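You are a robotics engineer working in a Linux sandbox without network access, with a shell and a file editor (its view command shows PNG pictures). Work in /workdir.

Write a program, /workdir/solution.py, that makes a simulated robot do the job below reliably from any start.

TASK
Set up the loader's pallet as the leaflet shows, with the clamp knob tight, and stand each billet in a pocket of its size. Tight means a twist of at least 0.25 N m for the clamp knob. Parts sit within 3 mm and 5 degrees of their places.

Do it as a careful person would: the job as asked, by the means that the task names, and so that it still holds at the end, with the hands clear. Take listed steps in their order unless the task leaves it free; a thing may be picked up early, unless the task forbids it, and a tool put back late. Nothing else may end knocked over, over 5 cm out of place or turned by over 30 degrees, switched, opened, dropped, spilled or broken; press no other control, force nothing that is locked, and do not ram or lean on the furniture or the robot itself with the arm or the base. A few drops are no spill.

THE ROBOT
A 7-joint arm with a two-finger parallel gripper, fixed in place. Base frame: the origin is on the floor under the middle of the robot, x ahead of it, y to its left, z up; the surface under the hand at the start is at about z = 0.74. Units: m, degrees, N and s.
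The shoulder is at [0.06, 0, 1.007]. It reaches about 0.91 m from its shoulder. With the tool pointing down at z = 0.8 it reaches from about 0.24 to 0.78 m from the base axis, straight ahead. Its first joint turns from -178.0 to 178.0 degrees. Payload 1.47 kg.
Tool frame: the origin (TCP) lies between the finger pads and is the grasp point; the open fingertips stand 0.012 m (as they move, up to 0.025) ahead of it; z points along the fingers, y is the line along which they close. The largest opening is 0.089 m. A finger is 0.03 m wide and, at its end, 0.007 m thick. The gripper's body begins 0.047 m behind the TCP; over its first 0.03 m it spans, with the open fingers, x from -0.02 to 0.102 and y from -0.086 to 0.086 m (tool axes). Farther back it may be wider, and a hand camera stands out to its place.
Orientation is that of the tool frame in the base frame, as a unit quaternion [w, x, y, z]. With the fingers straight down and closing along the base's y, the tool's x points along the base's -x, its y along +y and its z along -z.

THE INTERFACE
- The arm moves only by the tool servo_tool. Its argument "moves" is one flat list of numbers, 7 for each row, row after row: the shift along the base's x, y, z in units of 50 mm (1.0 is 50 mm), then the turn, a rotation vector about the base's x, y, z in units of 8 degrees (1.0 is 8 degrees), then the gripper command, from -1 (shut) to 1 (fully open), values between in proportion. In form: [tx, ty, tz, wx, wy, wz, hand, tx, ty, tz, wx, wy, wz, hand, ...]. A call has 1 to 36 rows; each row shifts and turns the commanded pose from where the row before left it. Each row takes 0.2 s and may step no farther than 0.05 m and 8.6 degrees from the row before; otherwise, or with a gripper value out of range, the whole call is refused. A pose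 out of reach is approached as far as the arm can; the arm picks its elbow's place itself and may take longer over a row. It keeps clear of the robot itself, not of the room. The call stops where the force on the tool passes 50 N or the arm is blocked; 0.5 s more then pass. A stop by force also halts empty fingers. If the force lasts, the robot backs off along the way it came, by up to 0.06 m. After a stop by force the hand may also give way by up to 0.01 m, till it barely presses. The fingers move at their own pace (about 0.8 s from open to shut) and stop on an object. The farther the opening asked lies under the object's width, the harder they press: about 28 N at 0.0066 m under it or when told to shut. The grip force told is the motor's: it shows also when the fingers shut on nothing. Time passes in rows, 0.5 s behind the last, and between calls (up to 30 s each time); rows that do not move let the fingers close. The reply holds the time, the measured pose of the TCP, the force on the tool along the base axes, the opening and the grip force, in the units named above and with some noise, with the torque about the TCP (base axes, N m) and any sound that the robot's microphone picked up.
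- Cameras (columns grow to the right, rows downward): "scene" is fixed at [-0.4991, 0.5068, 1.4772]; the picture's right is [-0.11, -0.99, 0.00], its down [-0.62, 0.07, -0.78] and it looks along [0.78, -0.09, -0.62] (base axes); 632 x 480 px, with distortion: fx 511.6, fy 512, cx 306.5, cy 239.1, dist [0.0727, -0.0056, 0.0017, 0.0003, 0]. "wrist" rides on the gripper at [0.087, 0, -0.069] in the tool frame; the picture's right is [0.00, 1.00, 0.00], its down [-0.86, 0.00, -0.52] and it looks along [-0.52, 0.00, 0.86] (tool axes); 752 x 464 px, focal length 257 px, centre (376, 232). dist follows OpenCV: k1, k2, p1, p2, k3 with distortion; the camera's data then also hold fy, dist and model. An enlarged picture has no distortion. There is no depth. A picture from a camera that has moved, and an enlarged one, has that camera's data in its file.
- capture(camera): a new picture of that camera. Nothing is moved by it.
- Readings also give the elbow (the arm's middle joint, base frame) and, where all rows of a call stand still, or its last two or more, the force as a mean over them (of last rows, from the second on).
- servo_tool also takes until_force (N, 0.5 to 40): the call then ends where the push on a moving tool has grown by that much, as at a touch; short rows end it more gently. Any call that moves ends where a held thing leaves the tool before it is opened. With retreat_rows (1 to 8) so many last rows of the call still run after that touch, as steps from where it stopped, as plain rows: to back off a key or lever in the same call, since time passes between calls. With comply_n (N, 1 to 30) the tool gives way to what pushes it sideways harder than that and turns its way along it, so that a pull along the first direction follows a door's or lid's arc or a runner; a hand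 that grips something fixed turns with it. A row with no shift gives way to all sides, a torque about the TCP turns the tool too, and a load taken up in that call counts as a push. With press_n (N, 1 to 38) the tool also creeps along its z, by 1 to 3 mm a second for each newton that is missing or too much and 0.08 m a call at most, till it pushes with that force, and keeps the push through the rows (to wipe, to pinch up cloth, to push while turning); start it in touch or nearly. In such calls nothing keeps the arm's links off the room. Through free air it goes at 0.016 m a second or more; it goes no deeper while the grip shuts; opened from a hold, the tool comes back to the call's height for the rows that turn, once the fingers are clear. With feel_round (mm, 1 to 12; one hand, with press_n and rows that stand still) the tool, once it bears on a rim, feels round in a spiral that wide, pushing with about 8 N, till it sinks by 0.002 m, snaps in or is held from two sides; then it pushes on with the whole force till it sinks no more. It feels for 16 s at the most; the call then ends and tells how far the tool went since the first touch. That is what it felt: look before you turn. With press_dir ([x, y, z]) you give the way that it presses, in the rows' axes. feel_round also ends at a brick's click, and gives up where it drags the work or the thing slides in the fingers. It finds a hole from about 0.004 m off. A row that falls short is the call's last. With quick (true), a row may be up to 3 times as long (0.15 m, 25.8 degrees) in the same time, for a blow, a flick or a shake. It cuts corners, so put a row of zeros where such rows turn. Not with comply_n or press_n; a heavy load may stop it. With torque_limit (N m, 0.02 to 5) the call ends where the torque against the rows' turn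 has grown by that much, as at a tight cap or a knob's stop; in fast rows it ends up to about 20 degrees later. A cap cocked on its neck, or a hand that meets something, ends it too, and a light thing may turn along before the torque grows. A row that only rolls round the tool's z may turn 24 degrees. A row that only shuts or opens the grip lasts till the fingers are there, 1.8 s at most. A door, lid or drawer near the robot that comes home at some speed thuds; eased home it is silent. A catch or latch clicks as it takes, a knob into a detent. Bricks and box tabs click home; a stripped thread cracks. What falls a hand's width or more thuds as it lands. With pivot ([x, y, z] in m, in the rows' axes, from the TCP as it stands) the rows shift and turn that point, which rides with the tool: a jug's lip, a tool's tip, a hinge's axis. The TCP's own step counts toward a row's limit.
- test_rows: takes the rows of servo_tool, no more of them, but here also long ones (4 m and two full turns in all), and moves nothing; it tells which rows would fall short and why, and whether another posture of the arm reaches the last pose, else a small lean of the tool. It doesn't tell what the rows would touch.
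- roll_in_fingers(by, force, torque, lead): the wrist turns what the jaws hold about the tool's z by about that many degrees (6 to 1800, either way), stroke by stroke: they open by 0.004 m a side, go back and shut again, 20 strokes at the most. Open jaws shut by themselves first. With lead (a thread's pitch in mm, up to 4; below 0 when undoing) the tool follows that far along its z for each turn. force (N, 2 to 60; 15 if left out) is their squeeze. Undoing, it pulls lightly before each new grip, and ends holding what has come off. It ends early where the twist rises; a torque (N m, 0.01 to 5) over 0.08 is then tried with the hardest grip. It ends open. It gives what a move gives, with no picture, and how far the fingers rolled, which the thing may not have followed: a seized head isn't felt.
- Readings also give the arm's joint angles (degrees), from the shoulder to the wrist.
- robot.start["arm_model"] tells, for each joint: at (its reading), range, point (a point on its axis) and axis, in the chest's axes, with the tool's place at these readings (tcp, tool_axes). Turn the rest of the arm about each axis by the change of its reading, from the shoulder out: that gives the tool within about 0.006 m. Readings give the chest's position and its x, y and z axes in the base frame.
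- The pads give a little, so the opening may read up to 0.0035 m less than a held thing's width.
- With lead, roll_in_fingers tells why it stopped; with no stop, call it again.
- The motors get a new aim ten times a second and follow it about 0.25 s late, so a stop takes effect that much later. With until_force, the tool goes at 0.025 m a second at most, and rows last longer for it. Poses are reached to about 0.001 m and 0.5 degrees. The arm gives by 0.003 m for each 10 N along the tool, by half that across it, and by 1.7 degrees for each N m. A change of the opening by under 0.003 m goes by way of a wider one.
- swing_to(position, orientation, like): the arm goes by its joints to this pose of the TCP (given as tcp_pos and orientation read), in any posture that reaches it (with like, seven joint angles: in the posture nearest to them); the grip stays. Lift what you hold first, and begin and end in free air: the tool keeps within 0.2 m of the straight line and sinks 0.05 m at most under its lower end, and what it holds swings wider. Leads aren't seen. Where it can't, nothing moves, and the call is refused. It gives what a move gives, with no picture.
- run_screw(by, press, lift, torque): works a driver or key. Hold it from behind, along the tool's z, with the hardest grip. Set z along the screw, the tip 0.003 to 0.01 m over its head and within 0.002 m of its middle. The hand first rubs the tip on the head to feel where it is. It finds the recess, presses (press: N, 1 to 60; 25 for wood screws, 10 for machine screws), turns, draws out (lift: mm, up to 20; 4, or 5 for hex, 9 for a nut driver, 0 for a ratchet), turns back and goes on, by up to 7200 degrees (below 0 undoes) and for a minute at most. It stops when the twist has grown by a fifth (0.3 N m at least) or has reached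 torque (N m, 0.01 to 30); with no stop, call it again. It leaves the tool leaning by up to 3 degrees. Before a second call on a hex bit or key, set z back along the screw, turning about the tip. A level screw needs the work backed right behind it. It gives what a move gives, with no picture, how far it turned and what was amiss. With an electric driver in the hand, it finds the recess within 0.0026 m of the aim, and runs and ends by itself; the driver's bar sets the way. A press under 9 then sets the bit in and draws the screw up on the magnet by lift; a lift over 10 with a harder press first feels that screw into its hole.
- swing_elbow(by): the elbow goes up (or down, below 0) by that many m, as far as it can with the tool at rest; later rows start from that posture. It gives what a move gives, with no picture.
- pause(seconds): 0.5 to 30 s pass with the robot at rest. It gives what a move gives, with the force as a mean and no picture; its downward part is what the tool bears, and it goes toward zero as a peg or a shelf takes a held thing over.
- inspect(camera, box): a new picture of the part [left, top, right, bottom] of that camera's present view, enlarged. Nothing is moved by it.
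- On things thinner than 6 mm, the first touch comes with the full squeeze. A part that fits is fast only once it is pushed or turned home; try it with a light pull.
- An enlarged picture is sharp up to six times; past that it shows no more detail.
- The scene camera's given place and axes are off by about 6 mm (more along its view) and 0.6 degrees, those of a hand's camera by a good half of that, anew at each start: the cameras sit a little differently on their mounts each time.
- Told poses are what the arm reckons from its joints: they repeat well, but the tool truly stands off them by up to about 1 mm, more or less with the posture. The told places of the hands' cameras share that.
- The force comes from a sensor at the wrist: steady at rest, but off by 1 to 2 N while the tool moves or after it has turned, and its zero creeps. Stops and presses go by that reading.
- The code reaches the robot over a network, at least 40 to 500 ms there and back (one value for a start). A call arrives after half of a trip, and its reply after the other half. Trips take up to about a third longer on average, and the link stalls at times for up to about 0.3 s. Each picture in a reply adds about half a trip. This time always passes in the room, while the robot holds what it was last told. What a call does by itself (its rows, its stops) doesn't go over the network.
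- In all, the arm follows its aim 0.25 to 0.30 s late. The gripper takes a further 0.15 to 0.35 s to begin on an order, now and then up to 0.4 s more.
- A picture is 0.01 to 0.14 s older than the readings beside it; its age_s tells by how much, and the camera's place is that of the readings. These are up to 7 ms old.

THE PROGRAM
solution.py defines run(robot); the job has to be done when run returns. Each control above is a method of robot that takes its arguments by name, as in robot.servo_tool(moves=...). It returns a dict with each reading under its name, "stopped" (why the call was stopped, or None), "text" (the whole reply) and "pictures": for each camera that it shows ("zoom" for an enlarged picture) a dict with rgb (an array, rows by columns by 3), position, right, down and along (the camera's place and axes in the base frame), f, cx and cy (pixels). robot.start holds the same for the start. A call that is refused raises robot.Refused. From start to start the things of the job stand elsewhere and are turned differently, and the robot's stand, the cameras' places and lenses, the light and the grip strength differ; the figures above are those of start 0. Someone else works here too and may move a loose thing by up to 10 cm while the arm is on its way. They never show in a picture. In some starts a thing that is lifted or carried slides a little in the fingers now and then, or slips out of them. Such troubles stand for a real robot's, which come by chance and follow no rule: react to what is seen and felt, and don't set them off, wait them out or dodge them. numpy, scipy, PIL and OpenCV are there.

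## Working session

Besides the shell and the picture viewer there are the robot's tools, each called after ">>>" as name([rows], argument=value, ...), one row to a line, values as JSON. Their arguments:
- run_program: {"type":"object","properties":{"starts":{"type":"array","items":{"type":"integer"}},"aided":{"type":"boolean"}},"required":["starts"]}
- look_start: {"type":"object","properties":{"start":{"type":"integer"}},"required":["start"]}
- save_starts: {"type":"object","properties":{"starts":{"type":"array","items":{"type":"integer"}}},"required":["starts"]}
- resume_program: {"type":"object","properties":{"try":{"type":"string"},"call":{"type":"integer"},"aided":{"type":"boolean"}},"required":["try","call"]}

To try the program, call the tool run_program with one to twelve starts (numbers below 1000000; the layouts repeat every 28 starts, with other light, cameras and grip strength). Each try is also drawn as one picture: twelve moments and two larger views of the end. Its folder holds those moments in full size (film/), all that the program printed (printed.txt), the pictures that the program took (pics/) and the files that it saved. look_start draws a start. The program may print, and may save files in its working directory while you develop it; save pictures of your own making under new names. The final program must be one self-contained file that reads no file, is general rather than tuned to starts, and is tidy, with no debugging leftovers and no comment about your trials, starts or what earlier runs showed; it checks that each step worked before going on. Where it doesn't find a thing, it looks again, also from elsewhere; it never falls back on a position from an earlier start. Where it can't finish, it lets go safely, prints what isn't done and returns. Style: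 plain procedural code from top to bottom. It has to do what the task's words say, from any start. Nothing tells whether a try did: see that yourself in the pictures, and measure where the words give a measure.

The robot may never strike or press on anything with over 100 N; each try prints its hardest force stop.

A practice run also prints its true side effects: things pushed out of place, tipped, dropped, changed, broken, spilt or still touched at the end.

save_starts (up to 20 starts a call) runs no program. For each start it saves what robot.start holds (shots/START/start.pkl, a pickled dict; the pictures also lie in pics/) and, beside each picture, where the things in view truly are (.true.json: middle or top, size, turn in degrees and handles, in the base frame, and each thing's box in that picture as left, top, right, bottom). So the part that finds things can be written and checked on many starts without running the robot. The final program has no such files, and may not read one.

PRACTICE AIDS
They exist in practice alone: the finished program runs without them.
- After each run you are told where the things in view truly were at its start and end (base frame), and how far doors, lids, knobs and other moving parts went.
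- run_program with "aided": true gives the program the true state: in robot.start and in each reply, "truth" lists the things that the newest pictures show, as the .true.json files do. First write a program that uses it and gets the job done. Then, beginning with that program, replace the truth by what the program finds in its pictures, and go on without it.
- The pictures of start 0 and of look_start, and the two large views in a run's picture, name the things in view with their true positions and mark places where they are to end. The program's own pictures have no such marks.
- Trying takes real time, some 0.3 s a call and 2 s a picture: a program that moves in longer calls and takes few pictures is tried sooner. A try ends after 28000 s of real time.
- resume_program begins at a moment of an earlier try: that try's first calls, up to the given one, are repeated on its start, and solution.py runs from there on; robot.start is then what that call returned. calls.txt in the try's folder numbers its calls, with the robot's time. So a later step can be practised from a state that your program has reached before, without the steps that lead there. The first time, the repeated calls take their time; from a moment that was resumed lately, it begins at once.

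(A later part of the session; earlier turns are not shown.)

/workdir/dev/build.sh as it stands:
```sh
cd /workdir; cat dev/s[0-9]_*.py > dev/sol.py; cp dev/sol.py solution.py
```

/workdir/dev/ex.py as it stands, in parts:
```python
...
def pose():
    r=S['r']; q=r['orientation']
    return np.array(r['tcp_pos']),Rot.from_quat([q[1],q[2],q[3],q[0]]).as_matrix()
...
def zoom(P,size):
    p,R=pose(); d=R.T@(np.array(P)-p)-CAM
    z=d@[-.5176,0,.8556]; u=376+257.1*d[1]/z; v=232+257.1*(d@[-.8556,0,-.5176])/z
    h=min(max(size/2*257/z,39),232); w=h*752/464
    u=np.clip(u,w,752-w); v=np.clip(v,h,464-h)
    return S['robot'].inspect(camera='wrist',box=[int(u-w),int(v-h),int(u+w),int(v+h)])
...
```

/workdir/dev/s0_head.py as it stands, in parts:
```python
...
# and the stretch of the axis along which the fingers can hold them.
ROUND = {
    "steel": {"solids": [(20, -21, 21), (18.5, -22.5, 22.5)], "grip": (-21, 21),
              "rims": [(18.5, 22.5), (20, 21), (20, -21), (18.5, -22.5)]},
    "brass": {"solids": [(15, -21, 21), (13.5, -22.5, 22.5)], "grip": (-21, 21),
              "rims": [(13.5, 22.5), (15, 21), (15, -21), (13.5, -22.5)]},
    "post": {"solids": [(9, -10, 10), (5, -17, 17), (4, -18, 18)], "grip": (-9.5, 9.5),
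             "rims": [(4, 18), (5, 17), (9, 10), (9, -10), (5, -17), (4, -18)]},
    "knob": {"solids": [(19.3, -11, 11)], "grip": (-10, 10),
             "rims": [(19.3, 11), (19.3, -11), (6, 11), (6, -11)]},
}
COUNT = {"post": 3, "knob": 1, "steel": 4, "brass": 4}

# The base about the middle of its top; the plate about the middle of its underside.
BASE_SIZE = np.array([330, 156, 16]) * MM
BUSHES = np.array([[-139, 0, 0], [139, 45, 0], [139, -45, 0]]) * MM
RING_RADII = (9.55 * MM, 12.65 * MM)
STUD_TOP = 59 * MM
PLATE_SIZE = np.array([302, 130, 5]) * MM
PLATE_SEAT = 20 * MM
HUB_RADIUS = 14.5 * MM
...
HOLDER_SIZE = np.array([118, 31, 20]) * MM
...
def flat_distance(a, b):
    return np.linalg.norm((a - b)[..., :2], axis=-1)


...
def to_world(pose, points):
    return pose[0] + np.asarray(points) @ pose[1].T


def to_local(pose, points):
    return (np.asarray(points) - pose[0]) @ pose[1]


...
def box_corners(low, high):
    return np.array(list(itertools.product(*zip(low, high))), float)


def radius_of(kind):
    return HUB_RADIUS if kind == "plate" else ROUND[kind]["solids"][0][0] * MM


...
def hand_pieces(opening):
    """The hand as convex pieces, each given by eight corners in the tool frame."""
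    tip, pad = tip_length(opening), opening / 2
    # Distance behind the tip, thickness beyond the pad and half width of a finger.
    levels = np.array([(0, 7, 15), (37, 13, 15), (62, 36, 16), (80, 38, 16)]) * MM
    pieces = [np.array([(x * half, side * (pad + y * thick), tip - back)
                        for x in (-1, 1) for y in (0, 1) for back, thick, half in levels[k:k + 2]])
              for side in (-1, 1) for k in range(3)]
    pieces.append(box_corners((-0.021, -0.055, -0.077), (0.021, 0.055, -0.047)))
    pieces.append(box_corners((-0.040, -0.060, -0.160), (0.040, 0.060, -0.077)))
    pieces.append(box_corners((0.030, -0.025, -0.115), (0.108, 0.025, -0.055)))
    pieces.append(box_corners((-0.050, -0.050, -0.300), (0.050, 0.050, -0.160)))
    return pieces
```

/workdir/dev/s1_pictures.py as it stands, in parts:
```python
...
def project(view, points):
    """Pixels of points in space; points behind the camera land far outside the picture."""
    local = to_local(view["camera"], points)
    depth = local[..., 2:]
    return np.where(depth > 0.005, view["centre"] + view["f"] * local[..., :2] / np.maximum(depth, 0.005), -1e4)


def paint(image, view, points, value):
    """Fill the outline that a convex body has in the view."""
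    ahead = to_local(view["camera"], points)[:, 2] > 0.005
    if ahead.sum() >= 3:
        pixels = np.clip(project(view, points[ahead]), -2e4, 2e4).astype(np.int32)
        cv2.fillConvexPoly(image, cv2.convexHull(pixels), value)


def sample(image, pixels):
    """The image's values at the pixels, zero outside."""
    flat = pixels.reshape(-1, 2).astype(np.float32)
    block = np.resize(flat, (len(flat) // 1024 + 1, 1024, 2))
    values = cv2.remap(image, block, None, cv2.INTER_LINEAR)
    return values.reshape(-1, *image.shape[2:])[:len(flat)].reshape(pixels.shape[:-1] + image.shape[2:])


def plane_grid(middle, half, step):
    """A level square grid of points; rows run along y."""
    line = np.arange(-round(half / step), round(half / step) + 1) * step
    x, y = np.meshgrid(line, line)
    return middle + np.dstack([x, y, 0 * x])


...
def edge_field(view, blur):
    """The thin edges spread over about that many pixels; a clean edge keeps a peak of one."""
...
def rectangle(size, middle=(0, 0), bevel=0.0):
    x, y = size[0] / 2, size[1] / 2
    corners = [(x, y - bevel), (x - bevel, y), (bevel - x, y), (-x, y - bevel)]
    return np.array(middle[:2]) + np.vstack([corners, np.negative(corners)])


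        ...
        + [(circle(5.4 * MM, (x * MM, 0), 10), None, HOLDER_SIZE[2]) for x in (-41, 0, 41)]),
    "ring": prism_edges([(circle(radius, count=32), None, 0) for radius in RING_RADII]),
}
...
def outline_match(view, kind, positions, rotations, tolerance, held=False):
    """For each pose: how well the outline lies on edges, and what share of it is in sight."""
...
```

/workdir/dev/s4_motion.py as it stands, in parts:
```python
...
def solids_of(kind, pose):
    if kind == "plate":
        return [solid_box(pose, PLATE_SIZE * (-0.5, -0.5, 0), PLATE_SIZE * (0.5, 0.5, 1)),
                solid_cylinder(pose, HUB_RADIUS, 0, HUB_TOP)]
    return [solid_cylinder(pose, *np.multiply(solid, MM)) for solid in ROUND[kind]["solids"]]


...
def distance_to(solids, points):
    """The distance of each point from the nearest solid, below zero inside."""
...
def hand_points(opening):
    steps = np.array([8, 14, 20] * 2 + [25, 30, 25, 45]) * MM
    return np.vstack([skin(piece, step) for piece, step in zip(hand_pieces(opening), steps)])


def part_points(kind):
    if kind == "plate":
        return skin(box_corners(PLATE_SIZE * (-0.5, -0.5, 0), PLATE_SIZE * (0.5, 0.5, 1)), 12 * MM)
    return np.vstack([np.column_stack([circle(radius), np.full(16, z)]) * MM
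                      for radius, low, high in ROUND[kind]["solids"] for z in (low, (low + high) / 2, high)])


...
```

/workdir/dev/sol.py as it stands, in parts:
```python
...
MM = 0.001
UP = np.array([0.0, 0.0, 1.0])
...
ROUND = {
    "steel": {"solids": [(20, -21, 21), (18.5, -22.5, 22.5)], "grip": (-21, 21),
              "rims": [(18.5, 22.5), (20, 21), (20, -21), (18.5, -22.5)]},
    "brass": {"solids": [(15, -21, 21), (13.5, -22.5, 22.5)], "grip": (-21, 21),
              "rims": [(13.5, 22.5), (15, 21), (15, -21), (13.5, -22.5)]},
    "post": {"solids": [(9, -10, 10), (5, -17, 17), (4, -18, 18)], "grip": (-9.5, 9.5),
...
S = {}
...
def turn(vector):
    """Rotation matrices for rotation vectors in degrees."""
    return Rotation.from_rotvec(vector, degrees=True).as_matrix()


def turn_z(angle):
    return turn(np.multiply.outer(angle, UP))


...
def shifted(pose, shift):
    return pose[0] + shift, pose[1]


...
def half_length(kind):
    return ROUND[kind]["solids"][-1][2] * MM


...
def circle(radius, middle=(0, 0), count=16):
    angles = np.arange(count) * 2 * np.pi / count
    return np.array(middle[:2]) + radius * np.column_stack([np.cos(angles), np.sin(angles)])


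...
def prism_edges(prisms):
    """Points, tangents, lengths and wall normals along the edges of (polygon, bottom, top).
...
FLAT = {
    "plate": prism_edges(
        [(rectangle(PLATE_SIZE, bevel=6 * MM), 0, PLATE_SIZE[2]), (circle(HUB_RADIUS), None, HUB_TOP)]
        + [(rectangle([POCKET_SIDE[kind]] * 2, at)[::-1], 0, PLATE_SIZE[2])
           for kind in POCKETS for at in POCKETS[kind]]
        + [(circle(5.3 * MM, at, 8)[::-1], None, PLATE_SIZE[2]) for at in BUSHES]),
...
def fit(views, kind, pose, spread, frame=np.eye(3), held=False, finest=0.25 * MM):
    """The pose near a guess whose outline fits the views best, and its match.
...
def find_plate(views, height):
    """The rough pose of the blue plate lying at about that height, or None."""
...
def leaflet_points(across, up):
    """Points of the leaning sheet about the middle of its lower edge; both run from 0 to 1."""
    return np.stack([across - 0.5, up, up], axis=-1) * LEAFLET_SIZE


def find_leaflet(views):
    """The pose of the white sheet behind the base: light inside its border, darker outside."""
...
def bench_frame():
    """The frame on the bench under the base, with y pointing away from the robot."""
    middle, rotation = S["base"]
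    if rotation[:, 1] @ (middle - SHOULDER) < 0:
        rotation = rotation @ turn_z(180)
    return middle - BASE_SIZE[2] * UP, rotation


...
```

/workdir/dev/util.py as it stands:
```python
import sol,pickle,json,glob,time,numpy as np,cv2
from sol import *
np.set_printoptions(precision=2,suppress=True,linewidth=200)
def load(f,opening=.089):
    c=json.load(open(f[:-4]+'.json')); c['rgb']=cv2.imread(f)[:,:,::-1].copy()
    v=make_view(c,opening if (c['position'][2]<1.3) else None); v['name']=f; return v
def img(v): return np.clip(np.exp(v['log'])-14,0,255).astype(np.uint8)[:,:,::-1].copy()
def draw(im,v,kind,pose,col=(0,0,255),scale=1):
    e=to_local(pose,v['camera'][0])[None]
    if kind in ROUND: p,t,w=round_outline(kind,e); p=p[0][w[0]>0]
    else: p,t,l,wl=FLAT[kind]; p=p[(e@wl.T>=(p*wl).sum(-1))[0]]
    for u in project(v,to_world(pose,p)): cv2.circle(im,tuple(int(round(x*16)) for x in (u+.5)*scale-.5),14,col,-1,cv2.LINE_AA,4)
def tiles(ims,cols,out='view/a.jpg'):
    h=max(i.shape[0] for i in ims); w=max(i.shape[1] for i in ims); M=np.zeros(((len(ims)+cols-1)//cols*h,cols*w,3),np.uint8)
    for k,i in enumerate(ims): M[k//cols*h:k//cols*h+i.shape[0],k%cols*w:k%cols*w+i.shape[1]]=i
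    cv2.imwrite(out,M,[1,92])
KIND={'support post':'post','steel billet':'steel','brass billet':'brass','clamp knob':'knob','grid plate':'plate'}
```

View /workdir/view/a.jpg

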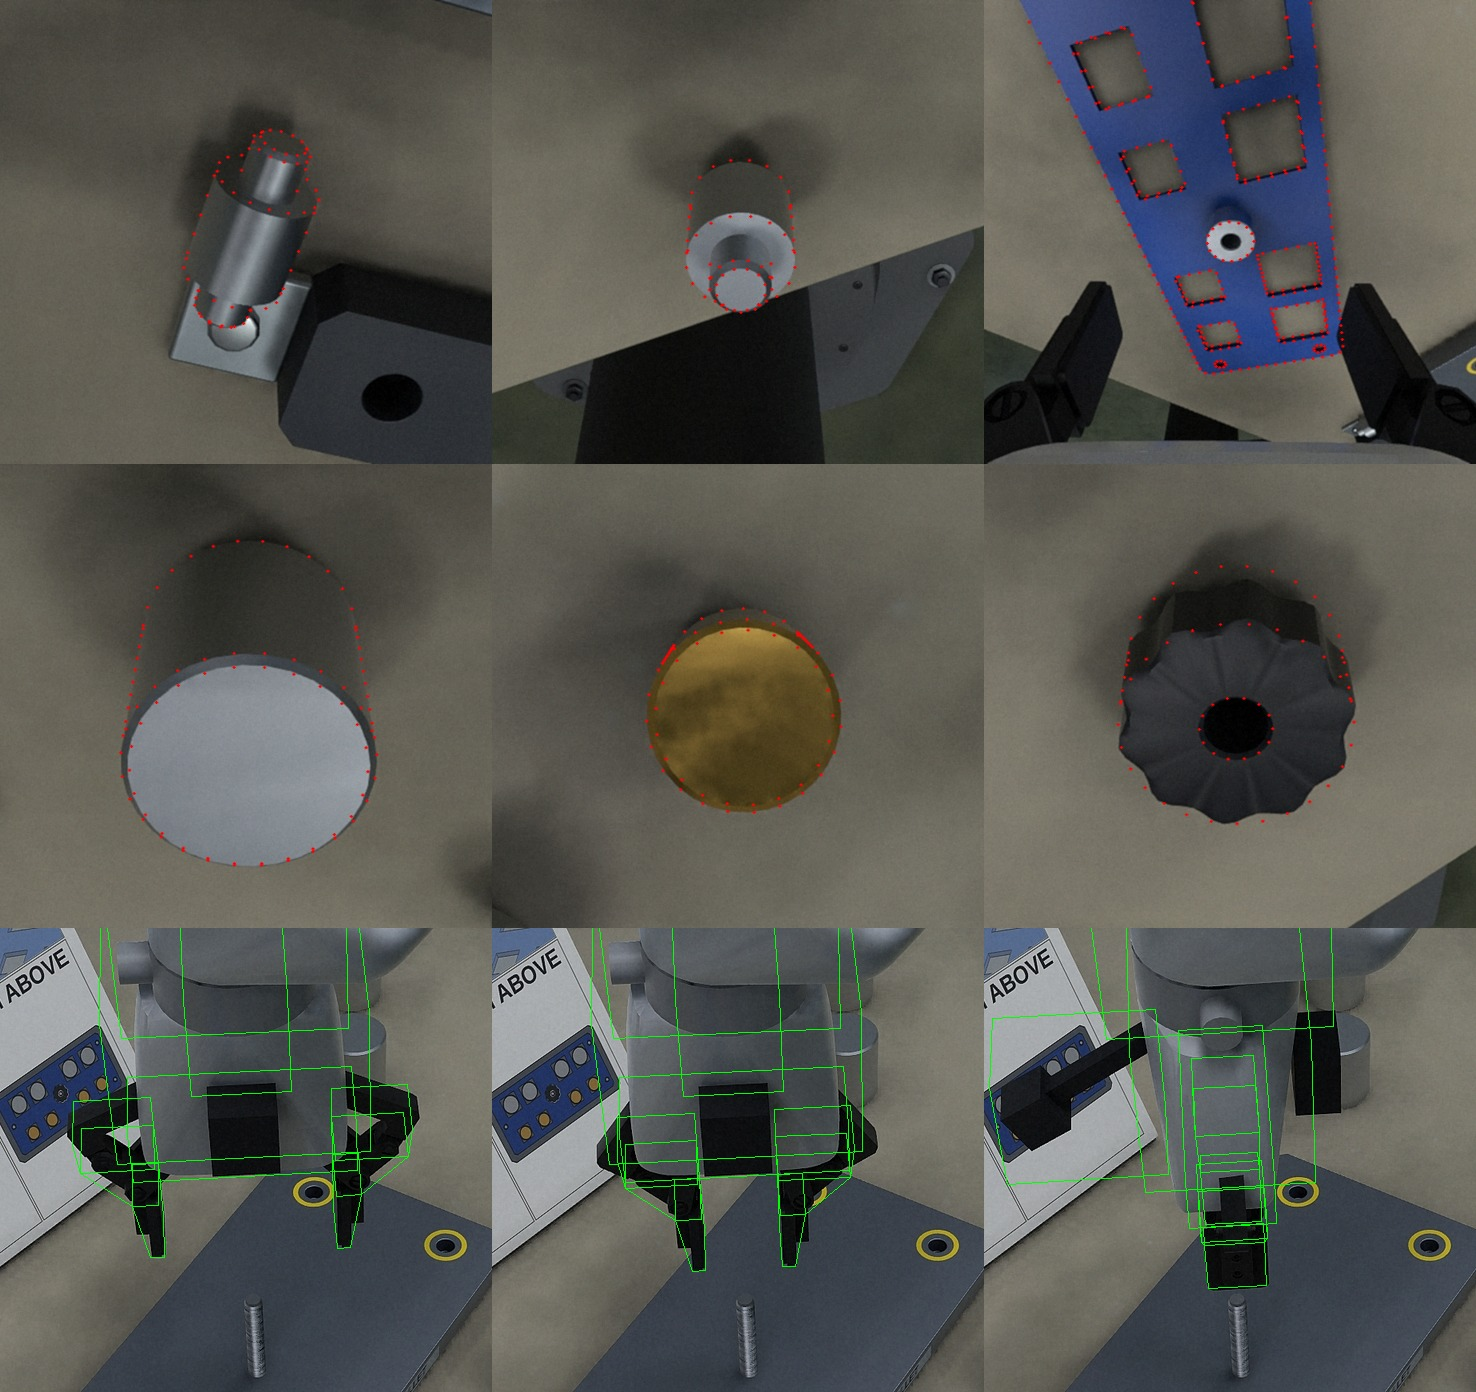

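```bash
cd /workdir; cat > dev/t3.py <<'E'
from util import *
D={}
for run in ['runs/008_start18']+glob.glob('runs/009_*'):
    S.update(pickle.load(open(run+'/state.pkl','rb')))
    Z=[load(f) for f in sorted(glob.glob(run+'/pics/*zoom.png'))]; Z=[z for z in Z if z['opening']]
    done=set();k=0
    for t in S['truth']:
        if t['name'] in('leaflet','pallet base') or (t['name'],t['tilt']) in done: continue
        done.add((t['name'],t['tilt'])); v=Z[k]; k+=1; kind=KIND[t['name']]; P=np.array(t['centre'])
        if kind=='plate':
            P[2]=S['table']; pose,m=fit([v],kind,(P,turn_z(t['yaw'])),(4,4,2,0,0,2)); print('plate',(pose[0]-P)*1000,m); continue
        if t['tilt']:
            P[2]=S['table']+.009; pose,m=max((fit([v],kind,(P,turn_z(a)@turn([0,90,0])),(3,3,0,0,0,20)) for a in range(0,180,45)),key=lambda x:x[1])
        else: P[2]=S['table']+half_length(kind); pose,m=fit([v],kind,(P,np.eye(3)),(4,4,0,0,0,0))
        D.setdefault(kind,[]).append((v,pose))
def bil(r,c,h): return {"solids":[(r,c-h,h-c),(r-c,-h,h)],"rims":[(r-c,h),(r,h-c),(r,c-h),(r-c,-h)]}
def post(r,s,p,c,h): return {"solids":[(r,-s,s),(p,c-h,h-c),(p-c,-h,h)],"rims":[(p-c,h),(p,h-c),(r,s),(r,-s),(p,c-h),(p-c,-h)]}
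def knob(r,lo,b): return {"solids":[(r,lo,11),(9,-11,11)],"rims":[(r,11),(r,lo),(b,11)]}
for kind,fn,x,steps in [('steel',bil,[20,1.5,22.5],[0,.25,0]),('brass',bil,[15,1.5,22.5],[0,.25,0]),('post',post,[9,10,5,1,18],[0,.25,.1,.2,0]),('knob',knob,[19,-5,5.8],[.2,1,.2])]:
    def ev(x,show=False):
        ROUND[kind]=fn(*x); r=[fit([v],kind,p,(.5,.5,1,0,0,1 if p[1][2,2]<.5 else 0),finest=.0002 if kind!='knob' else .0005) for v,p in D[kind]]
        if show: print([f"{(q[0][2]-p[0][2])*1000:.1f}/{m:.2f}" for (q,m),(v,p) in zip(r,D[kind])])
        return np.mean([m for q,m in r])
    best=ev(x)
    for it in range(3):
        for i,s in enumerate(steps):
            for sg in (1,-1):
                while s:
                    y=list(x); y[i]+=sg*s; m=ev(y)
                    if m>best: best,x=m,y
                    else: break
    print(kind,x,best); ev(x,True)
E
time python3 dev/t3.py
```

```text
plate [-0.18 -0.16 -0.24] 0.7696258341407426
plate [ 0.21  0.31 -0.48] 0.8477573833896368
plate [ 0.14  0.26 -0.43] 0.7719842614848615
plate [-0.55 -0.14 -0.01] 0.8363932945764088
plate [ 1.23 -0.22 -0.13] 0.8463258010400961
plate [ 0.09  0.12 -0.22] 0.8907773270109461
steel [20, 1.25, 22.5] 0.8394407526275102
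['-0.6/0.76', '-0.5/0.93', '-0.8/0.83', '-0.1/0.86', '-0.8/0.76', '-1.0/0.89']
brass [15, 1.25, 22.5] 0.894609876278342
['-1.2/0.89', '-0.9/0.91', '-1.0/0.89', '-0.4/0.88', '-0.9/0.91', '-0.7/0.88']
post [9, 9.0, 5, 1, 18] 0.8058480750632523
['-0.5/0.66', '-0.2/0.77', '-1.2/0.86', '-1.1/0.83', '-0.3/0.76', '-0.7/0.83', '-0.7/0.87', '-0.8/0.87']
knob [19.2, -8, 5.8] 0.6626185016962373
['-4.1/0.66', '-2.1/0.65', '-5.5/0.71', '-5.9/0.61', '-5.5/0.65', '-2.0/0.68']
real	0m27.454s
user	0m27.724s
sys	0m0.583s
```

```bash
cd /workdir; python3 - <<'E'
s=open('dev/t3.py').read()
s=s[:s.index('def bil')]+'''
def knob(r,lo,b,hb,ht): return {"solids":[(r,lo,min(ht,hb)),(9,-11,5)],"rims":[(r,ht),(r,lo),(b,hb),(b,hb)]}
kind='knob';x=[19,-6,5.8,11,11];steps=[.2,1,.2,.5,.5]
def ev(x,show=False):
    ROUND[kind]=knob(*x); r=[fit([v],kind,shifted(p,-.0006*UP),(.7,.7,0,0,0,0),finest=.0004) for v,p in D[kind]]
    if show:
        ims=[]
        for (v,p),(q,m) in zip(D[kind],r):
            im=img(v); draw(im,v,kind,q); ims.append(im[70:400,210:540]); print((q[0]-p[0])*1000,m)
        tiles(ims,3)
    return np.mean([m for q,m in r])
best=ev(x)
for it in range(3):
    for i,s in enumerate(steps):
        for sg in (1,-1):
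            while s:
                y=list(x); y[i]+=sg*s; m=ev(y)
                if m>best: best,x=m,y
                else: break
print(kind,x,best); ev(x,True)
'''
open('dev/t4.py','w').write(s)
E
python3 dev/t4.py | tail -7
```

```text
knob [19, -7, 6.0, 12.0, 10.5] 0.702674186190527
[ 0.27  0.19 -0.6 ] 0.7060387195779644
[-0.49  0.05 -0.6 ] 0.704240292998849
[-0.11  0.36 -0.6 ] 0.7237876650742686
[ 0.33  0.3  -0.6 ] 0.6544980957197708
[ 0.2  -0.13 -0.6 ] 0.691428542256036
[ 0.28  0.05 -0.6 ] 0.7360518015162733
```

View /workdir/view/a.jpg

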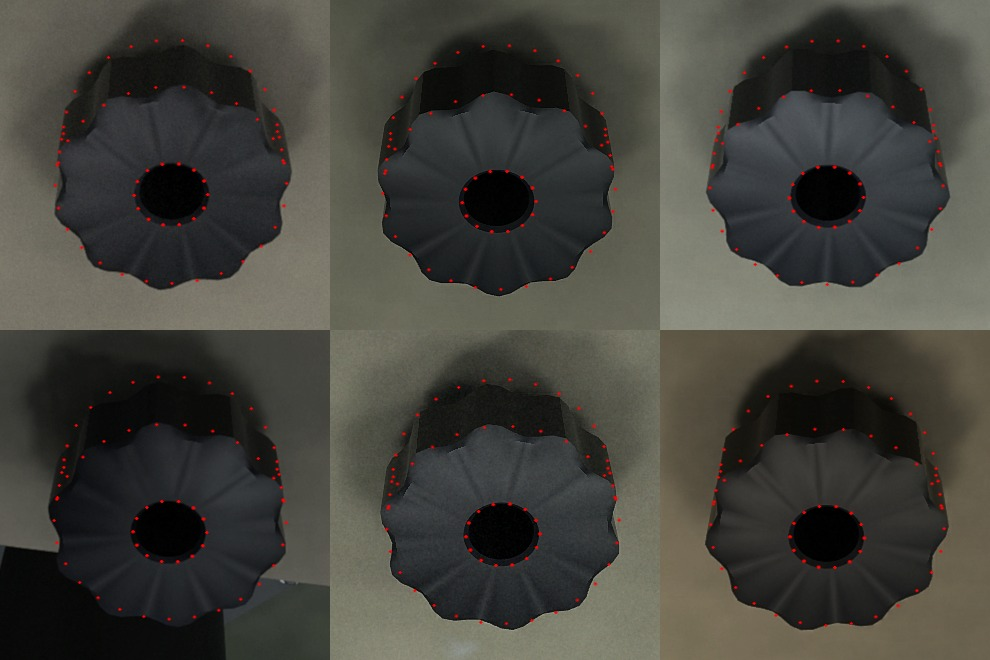

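```bash
cd /workdir; python3 - <<'E'
s=open('dev/t3.py').read()
s=s[:s.index('def bil')]+'''
def knob(r,a,lo,ht,b,hb):
    ph=np.arange(60)*2*np.pi/60; poly=circle(1,count=60)*((r+a*np.cos(10*ph))*MM)[:,None]
    return prism_edges([(poly,lo*MM,ht*MM),(circle(b*MM,count=20),None,hb*MM)])
kind='lobes';x=[19,1,-4,10.5,6,11];steps=[.2,.15,1,.5,.2,.5]
P=[]
FLAT[kind]=knob(*x)
for v,p in D['knob']: P.append((v,max((fit([v],kind,(p[0]-.0006*UP,turn_z(a)),(1,1,0,0,0,6)) for a in (0,12,24)),key=lambda x:x[1])[0]))
def ev(x,show=False):
    FLAT[kind]=knob(*x); r=[fit([v],kind,p,(.5,.5,0,0,0,2),finest=.0003) for v,p in P]
    if show:
        for (v,p),(q,m) in zip(D['knob'],r): print((q[0]-p[0])*1000,m,(fit([v],kind,q,(1,1,1,0,0,2))[0][0]-q[0])*1000)
    return np.mean([m for q,m in r])
best=ev(x)
for it in range(3):
    for i,s in enumerate(steps):
        for sg in (1,-1):
            while s:
                y=list(x); y[i]+=sg*s; m=ev(y)
                if m>best: best,x=m,y
                else: break
print(kind,x,best); ev(x,True)
'''
open('dev/t4.py','w').write(s)
E
python3 dev/t4.py | tail -7
```

```text
lobes [19, 1, -4, 10.5, 6.2, 11.5] 0.8902402003296879
[-0.18  0.05 -0.6 ] 0.9074262024072951 [-0.07 -0.01 -0.12]
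[-0.86  0.59 -0.6 ] 0.8845357384512716 [ 0.18 -0.04  0.29]
[-0.25 -0.01 -0.6 ] 0.8920080037734863 [-0.14 -0.11 -0.27]
[-0.27 -0.02 -0.6 ] 0.8571398701909819 [0.21 0.29 0.6 ]
[-0.27  0.07 -0.6 ] 0.8901264227995125 [ 0.01 -0.02  0.02]
[-0.24  0.18 -0.6 ] 0.9102049643555794 [ 0.04 -0.01  0.03]
```

```bash
cd /workdir; python3 - <<'E'
s=open('dev/s0_head.py').read()
a=s.index('ROUND = {'); b=s.index('COUNT =')
s=s[:a]+'''ROUND = {
    "steel": {"solids": [(20, -21.3, 21.3), (18.8, -22.5, 22.5)], "grip": (-21, 21),
              "rims": [(18.8, 22.5), (20, 21.3), (20, -21.3), (18.8, -22.5)]},
    "brass": {"solids": [(15, -21.3, 21.3), (13.8, -22.5, 22.5)], "grip": (-21, 21),
              "rims": [(13.8, 22.5), (15, 21.3), (15, -21.3), (13.8, -22.5)]},
    "post": {"solids": [(9, -9, 9), (5, -17, 17), (4, -18, 18)], "grip": (-9, 9),
             "rims": [(4, 18), (5, 17), (9, 9), (9, -9), (5, -17), (4, -18)]},
    "knob": {"solids": [(19.3, -4, 10.5), (10, -11, 11)], "grip": (-4, 10),
             "rims": [(19.3, 10.5), (19.3, -4), (6, 11), (10, -11)]},
}
'''+s[b:]
s=s.replace('[330, 156, 16]','[330, 156, 16.6]').replace('STUD_TOP = 59','STUD_TOP = 58.4').replace('PLATE_SEAT = 20','PLATE_SEAT = 18')
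s=s.replace('(62, 36, 16), (80, 38, 16)','(58, 41, 16), (85, 43, 16)')
s=s.replace('''    pieces.append(box_corners((-0.040, -0.060, -0.160), (0.040, 0.060, -0.077)))
''','''    pieces.append(box_corners((-0.036, -0.056, -0.160), (0.036, 0.056, -0.077)))
    pieces.append(box_corners((-0.066, -0.020, -0.160), (-0.036, 0.020, -0.085)))
''').replace('(0.030, -0.025, -0.115), (0.108, 0.025, -0.055)','(0.036, -0.023, -0.135), (0.106, 0.023, -0.058)')
open('dev/s0_head.py','w').write(s)
s=open('dev/s4_motion.py').read().replace('[25, 30, 25, 45]','[25, 30, 30, 25, 45]'); open('dev/s4_motion.py','w').write(s)
s=open('dev/s1_pictures.py').read()
s=s.replace('''    "ring": prism''','''    "lobes": prism_edges(
        [(circle(MM, count=60) * (19 + np.cos(np.arange(60) * np.pi / 3))[:, None], -4 * MM, 10.5 * MM),
         (circle(6.1 * MM, count=20), None, 11.2 * MM)]),
    "ring": prism''')
open('dev/s1_pictures.py','w').write(s)
E
cat > dev/s3_parts.py <<'E'
# ---------------------------------------------------------------- finding the small parts

def support_height(points):
    """The height of the surface under each point."""
    heights = np.full(points.shape[:-1], S["table"])
    slabs = [(S["base"], BASE_SIZE, 0), (S["holder"], HOLDER_SIZE, HOLDER_SIZE[2])]
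    slabs += [(part["pose"], PLATE_SIZE, PLATE_SIZE[2]) for part in parts_of("plate")]
    for pose, size, top in slabs:
        if pose is not None:
            over = (np.abs(to_local(pose, points)[..., :2]) < size[:2] / 2).all(axis=-1)
            heights = np.where(over, np.maximum(heights, pose[0][2] + top), heights)
    return heights


def parts_of(kind):
    return [part for part in S["parts"] if part["kind"] == kind]


def unexplained_edges(view, parts):
    """The density of edges in the view that no known thing accounts for."""
    edge_field(view, 1)
    left = np.linalg.norm(view["edges"], axis=2) * view["free"]
    lines = [(S["base"], prism_edges([(rectangle(BASE_SIZE, bevel=9 * MM), -BASE_SIZE[2], 0)]))]
    lines += [(S["holder"], FLAT["holder"])] * (S["holder"] is not None)
    lines += [(part["pose"], FLAT["plate"]) for part in parts if part["kind"] == "plate"]
    for pose, (points, tangents, lengths, _) in lines:
        ends = [project(view, to_world(pose, points + side * tangents * lengths[:, None])) for side in (-0.5, 0.5)]
        cv2.polylines(left, np.clip(np.stack(ends, axis=1), -2e4, 2e4).astype(np.int32), False, 0, 4)
    for part in parts:
        if part["kind"] != "plate":
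            paint(left, view, to_world(part["pose"], 1.15 * part_points(part["kind"])), 0)
    if S["leaflet"] is not None:
        corners = leaflet_points(np.array([-0.02, 1.02, -0.02, 1.02]), np.array([-0.02, -0.02, 1.02, 1.02]))
        paint(left, view, to_world(S["leaflet"], corners), 0)
    return cv2.GaussianBlur(left, (0, 0), 9) * np.float32(2.5 * 9)


def resting_poses(kind, lying, spots):
    """Poses of a part standing at the spots, or lying there in twelve directions."""
    positions = spots.copy()
    positions[:, 2] = support_height(spots) + (radius_of(kind) if lying else half_length(kind))
    rotations = turn_z(np.arange(0, 180, 15)) @ turn([0, 90, 0]) if lying else np.eye(3)[None]
    return np.repeat(positions, len(rotations), axis=0), np.tile(rotations, (len(positions), 1, 1))


def nearby_match(views, kind, positions, rotations, tolerance, count):
    """The match of each pose in those few views that see it from nearest."""
    remoteness = np.array([np.linalg.norm(positions - view["camera"][0], axis=1)
                           + 9 * (1 - sample(view["free"], project(view, positions))) for view in views])
    used = (remoteness.argsort(axis=0).argsort(axis=0) < count) & (remoteness < 0.6)
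    total, shares = np.zeros((2, len(positions)))
    for view, wanted in zip(views, used):
        for chunk in np.array_split(np.flatnonzero(wanted), wanted.sum() // 1500 + 1):
            if len(chunk):
                match, share = outline_match(view, kind, positions[chunk], rotations[chunk], tolerance)
                total[chunk] += match * share
                shares[chunk] += share
    return total / np.maximum(shares, min(count, 1.5))


def candidates(views, kind, lying, spots):
    """The likeliest few poses of a part among the spots, each with its match."""
    positions, rotations = resting_poses(kind, lying, spots)
    match = nearby_match(views, kind, positions, rotations, 2 * MM, 1)
    keep = np.argsort(-match)[:1200]
    positions, rotations = positions[keep], rotations[keep]
    match = nearby_match(views, kind, positions, rotations, 1.6 * MM, 4)
    found = []
    while len(found) < COUNT[kind] + 4 and match.max(initial=0) > 0.2:
        best = match.argmax()
        match[flat_distance(positions, positions[best]) < 14 * MM] = 0
        tries = np.array(list(itertools.product(range(-2, 3), range(-2, 3), (-6, 0, 6) if lying else (0,))))
        near = positions[best] + tries * (MM, MM, 0), turn_z(tries[:, 2]) @ rotations[best]
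        fine = nearby_match(views, kind, *near, MM, 4)
        found.append({"kind": kind, "pose": (near[0][fine.argmax()], near[1][fine.argmax()]), "match": fine.max()})
    return found


def looks_right(views, part):
    """Whether a part has its colour: only brass is much yellower than the bench."""
    points = to_world(part["pose"], 0.5 * part_points(part["kind"]))
    warmth = []
    for view in views:
        pixels = project(view, points)
        seen = sample(view["free"], pixels) > 0.9
        warmth += list((sample(view["log"], pixels[seen]) @ (1, 0, -1))) if seen.any() else []
    return bool(warmth) and (np.median(warmth) > S["warmth"] + 0.25) == (part["kind"] == "brass")


def overlap(a, b):
    inner = to_world(a["pose"], 0.8 * part_points(a["kind"]))
    return distance_to(solids_of(b["kind"], b["pose"]), np.vstack([inner, a["pose"][0]])).min() < 0


def find_parts(views, known):
    """The known parts together with the loose ones that the views show."""
    bench = bench_frame()
    spots = plane_grid(np.zeros(3), 0.7, 4 * MM).reshape(-1, 3)
    spots = to_world(bench, spots[np.abs(spots[:, 1]) < 0.36])
    spots[:, 2] = support_height(spots) + 18 * MM
    if S["holder"] is not None:
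        spots = spots[(np.abs(to_local(S["holder"], spots)) > (0.072, 0.006, 1)).any(axis=1)
                      | (np.abs(to_local(S["holder"], spots)[:, 0]) < 0.05)]
    parts, pool = list(known), []
    for lying, least in ((False, 0.55), (True, 0.36)):
        missing = [kind for kind in COUNT if sum(part["kind"] == kind for part in parts) < COUNT[kind]]
        if not missing:
            break
        busy, seen = np.zeros((2, len(spots)))
        for view in views:
            pixels = project(view, spots)
            free = sample(view["free"], pixels) * (np.linalg.norm(spots - view["camera"][0], axis=1) < 0.55)
            busy += free * np.minimum(sample(unexplained_edges(view, parts), pixels) / 0.3, 1)
            seen += free
        busy /= np.maximum(seen, 1.5)
        chosen = spots[np.argsort(-busy)[:min((busy > 0.7).sum(), 2500 if lying else 12000)]]
        for kind in missing if len(chosen) else []:
            pool += candidates(views, kind, lying, chosen)
        for part in sorted(pool, key=lambda part: -part["match"]):
            if (part["match"] > least and sum(other["kind"] == part["kind"] for other in parts) < COUNT[part["kind"]]
                    and not any(overlap(part, other) for other in parts) and looks_right(views, part)):
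                parts.append(part)
    S["pool"] = pool
    return parts


def find_holder(views):
    """The post holder, which is screwed to the bench in front of the base."""
    tries = plane_grid(np.array([0, -0.16, 0]), 0.2, 4 * MM).reshape(-1, 3)
    positions = to_world(bench_frame(), tries[np.abs(tries[:, 1] + 0.16) < 0.06])
    match = nearby_match(views, "holder", positions, np.tile(S["base"][1], (len(positions), 1, 1)), 2 * MM, 2)
    pose, match = fit(views, "holder", (positions[match.argmax()], S["base"][1]), (2, 2, 0, 0, 0, 1))
    return pose if match > 0.35 else None


def bench_warmth(views):
    """How much redder than blue the bare bench shows."""
    around = to_world(bench_frame(), prism_edges([(rectangle(BASE_SIZE + 0.06), None, 0)])[0])
    pixels = [project(view, around) for view in views]
    return np.median(np.hstack([sample(view["log"], at)[sample(view["free"], at) > 0.9] @ (1, 0, -1)
                                for view, at in zip(views, pixels)]))


E
sh dev/build.sh; cat > dev/t5.py <<'E'
from util import *
import sys
for run in sys.argv[1:]:
    S.clear(); S.update(pickle.load(open(run+'/state.pkl','rb'))); S['table']=S['base'][0][2]-BASE_SIZE[2]
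    V=[load(f) for f in sorted(glob.glob(run+'/pics/*wrist.png'))[1:]]; t0=time.time()
    S['leaflet']=find_leaflet(V); S['warmth']=bench_warmth(V); S['holder']=find_holder(V)
    p=find_plate(V,S['table']); p,m=fit(V[:6],'plate',p,(4,4,0,0,0,3)); S['parts']=[dict(kind='plate',pose=p)]
    t1=time.time(); parts=find_parts(V,S['parts'])
    print(run,'holder',to_local(bench_frame(),S['holder'][0])*1000,'leaf',to_local(bench_frame(),S['leaflet'][0])*1000,'plate',round(m,2),'warm %.2f'%S['warmth'],'t %.1f %.1f'%(t1-t0,time.time()-t1))
    def err(q):
        return min([flat_distance(np.array(t['centre']),q['pose'][0]) for t in S['truth'] if KIND.get(t['name'])==q['kind'] and (t['tilt']>0)==(q['pose'][1][2,2]<.5)]+[1])*1000
    print('  ',len(parts),' '.join(f"{q['kind'][0]}{q.get('match',0):.2f}/{err(q):.0f}" for q in parts))
    print('   false:',' '.join(f"{q['kind'][0]}{'L' if q['pose'][1][2,2]<.5 else ''}{q['match']:.2f}{'o' if any(overlap(q,o) for o in parts) else ''}{'' if looks_right(V,q) else 'c'}" for q in sorted(S['pool'],key=lambda q:-q['match']) if err(q)>5)[:150])
E
python3 dev/t5.py runs/008_start18 runs/009_*
```

```text
runs/008_start18 holder [ -50.39 -149.35    0.  ] leaf [-60. 196.   0.] plate 0.65 warm 0.14 t 4.0 2.9
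   13 p0.00/1 b0.77/1 s0.76/1 s0.75/0 b0.74/1 s0.74/1 s0.72/1 b0.72/1 b0.72/1 p0.67/1 k0.65/1 p0.54/1 p0.40/135
   false: p0.40o b0.34oc b0.31oc b0.29oc s0.29oc b0.28oc s0.28oc k0.27o k0.27o pL0.27 p0.26 p0.26 s0.25 k0.25oc k0.25oc pL0.25 pL0.24o pL0.24 pL0.23o pL0.23o s0
runs/009_start2 holder [ -50.02 -149.24    0.  ] leaf [ 30. 196.   0.] plate 0.82 warm 0.13 t 4.0 1.6
   13 p0.00/1 b0.82/0 b0.80/1 b0.80/0 b0.79/1 s0.76/1 s0.75/1 k0.74/1 s0.74/1 s0.73/0 p0.71/1 p0.69/0 p0.64/1
   false: p0.39 p0.38 k0.33o b0.32oc s0.32oc b0.32oc k0.32o p0.32 b0.32oc b0.32oc s0.30oc s0.29oc s0.26oc p0.26o k0.25o k0.25oc
runs/009_start23 holder [ -50.03 -149.08    0.  ] leaf [-75. 208.   0.] plate 0.83 warm 0.15 t 3.8 1.8
   13 p0.00/0 b0.82/0 b0.82/0 b0.82/0 b0.81/1 s0.81/0 s0.76/0 s0.75/0 s0.75/1 k0.69/0 p0.65/0 p0.64/0 p0.63/1
   false: p0.40 p0.39 b0.38oc k0.34o b0.32oc s0.32oc k0.32o s0.32oc p0.32 s0.31oc s0.31oc b0.31oc b0.31oc k0.31o k0.30o p0.27o
runs/009_start25 holder [ -50.32 -149.42    0.  ] leaf [ 21. 164.   0.] plate 0.74 warm 0.28 t 4.0 1.8
   13 p0.00/0 b0.81/0 s0.79/2 b0.78/1 b0.76/1 b0.76/2 s0.75/1 s0.74/0 s0.73/0 k0.70/1 p0.70/1 p0.68/0 p0.68/1
   false: b0.39oc p0.38 b0.36oc k0.35o b0.34oc b0.34oc k0.33o s0.31oc s0.31oc k0.30o s0.29oc p0.28 p0.28 s0.28oc k0.27o p0.26
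runs/009_start5 holder [ -50.28 -149.33    0.  ] leaf [-147.  198.    0.] plate 0.68 warm 0.10 t 3.9 2.7
   13 p0.00/1 s0.77/1 s0.76/1 b0.75/1 s0.75/1 b0.73/1 p0.73/1 b0.73/1 s0.72/2 b0.71/1 k0.66/2 p0.61/1 p0.52/1
   false: p0.38 p0.37 b0.34oc b0.33oc b0.32oc p0.32 k0.32o k0.32o b0.32oc s0.29oc s0.28oc k0.27o pL0.26 s0.26 s0.26oc p0.25o pL0.25o pL0.25 pL0.24 k0.24o pL0.24
runs/009_start9 holder [ -50.6 -149.2    0. ] leaf [  3. 196.   0.] plate 0.71 warm 0.09 t 4.0 2.9
   13 p0.00/0 b0.79/1 b0.78/1 s0.77/1 s0.77/1 s0.76/0 s0.75/1 b0.74/1 b0.74/1 k0.65/1 p0.63/1 p0.62/1 p0.39/183
   false: p0.39o b0.37oc b0.37oc p0.35 b0.33oc b0.32oc k0.31o p0.31 k0.31o s0.30oc s0.29oc s0.28oc s0.27oc pL0.26o pL0.26 pL0.25 k0.25o p0.25o k0.24oc pL0.23 pL
```

```bash
cd /workdir && ls -la . dev runs && wc -l dev/s*.py
```

```text
.:
total 84
drwxr-xr-x  8 agent agent  4096 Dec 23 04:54 .
drwxr-xr-x 22 root  root   4096 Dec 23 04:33 ..
drwxr-xr-x  3 agent agent  4096 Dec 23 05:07 dev
drwxr-xr-x  2 agent agent  4096 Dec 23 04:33 pics
drwxr-xr-x 18 agent agent  4096 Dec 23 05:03 runs
drwxr-xr-x 30 agent agent  4096 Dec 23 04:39 shots
-rw-r--r--  1 agent agent 45912 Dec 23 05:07 solution.py
drwxr-xr-x  3 agent agent  4096 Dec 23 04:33 start0
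drwxr-xr-x  2 agent agent  4096 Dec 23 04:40 view

dev:
total 164
drwxr-xr-x 3 agent agent  4096 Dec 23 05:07 .
drwxr-xr-x 8 agent agent  4096 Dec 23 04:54 ..
drwxr-xr-x 2 agent agent  4096 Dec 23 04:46 __pycache__
-rw-r--r-- 1 agent agent    73 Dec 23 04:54 build.sh
-rw-r--r-- 1 agent agent  2354 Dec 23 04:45 ex.py
-rw-r--r-- 1 agent agent  2851 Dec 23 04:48 geo.py
-rw-r--r-- 1 agent agent  1800 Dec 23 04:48 geo2.py
-rw-r--r-- 1 agent agent   450 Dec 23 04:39 mont.py
-rw-r--r-- 1 agent agent  5299 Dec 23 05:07 s0_head.py
-rw-r--r-- 1 agent agent 11344 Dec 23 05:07 s1_pictures.py
-rw-r--r-- 1 agent agent  5627 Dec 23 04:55 s2_find.py
-rw-r--r-- 1 agent agent  7537 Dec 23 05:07 s3_parts.py
-rw-r--r-- 1 agent agent 11101 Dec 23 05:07 s4_motion.py
-rw-r--r-- 1 agent agent  2988 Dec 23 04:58 s5_survey.py
-rw-r--r-- 1 agent agent  2016 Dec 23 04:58 s9_run.py
-rw-r--r-- 1 agent agent 45912 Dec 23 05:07 sol.py
-rw-r--r-- 1 agent agent  1365 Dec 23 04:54 t1.py
-rw-r--r-- 1 agent agent  1376 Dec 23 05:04 t2.py
-rw-r--r-- 1 agent agent  2049 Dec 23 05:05 t3.py
-rw-r--r-- 1 agent agent  1898 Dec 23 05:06 t4.py
-rw-r--r-- 1 agent agent  1255 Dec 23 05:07 t5.py
-rw-r--r-- 1 agent agent   448 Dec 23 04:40 tile.py
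-rw-r--r-- 1 agent agent  1163 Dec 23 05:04 util.py

runs:
total 72
drwxr-xr-x 18 agent agent 4096 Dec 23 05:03 .
drwxr-xr-x  8 agent agent 4096 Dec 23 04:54 ..
drwxr-xr-x  3 agent agent 4096 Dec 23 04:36 002_start1
drwxr-xr-x  4 agent agent 4096 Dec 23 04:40 004_start13
drwxr-xr-x  4 agent agent 4096 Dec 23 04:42 005_start13
drwxr-xr-x  4 agent agent 4096 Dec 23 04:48 006_start24
drwxr-xr-x  4 agent agent 4096 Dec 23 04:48 006_start4
drwxr-xr-x  4 agent agent 4096 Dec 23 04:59 007_start18
drwxr-xr-x  4 agent agent 4096 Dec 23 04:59 007_start2
drwxr-xr-x  4 agent agent 4096 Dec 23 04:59 007_start23
drwxr-xr-x  4 agent agent 4096 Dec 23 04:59 007_start25
drwxr-xr-x  4 agent agent 4096 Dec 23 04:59 007_start9
drwxr-xr-x  4 agent agent 4096 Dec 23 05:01 008_start18
drwxr-xr-x  4 agent agent 4096 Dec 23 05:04 009_start2
drwxr-xr-x  4 agent agent 4096 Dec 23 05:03 009_start23
drwxr-xr-x  4 agent agent 4096 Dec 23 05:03 009_start25
drwxr-xr-x  4 agent agent 4096 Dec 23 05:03 009_start5
drwxr-xr-x  4 agent agent 4096 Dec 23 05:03 009_start9
  153 dev/s0_head.py
  220 dev/s1_pictures.py
  106 dev/s2_find.py
  143 dev/s3_parts.py
  257 dev/s4_motion.py
   69 dev/s5_survey.py
   29 dev/s9_run.py
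  977 dev/sol.py
 1954 total
```

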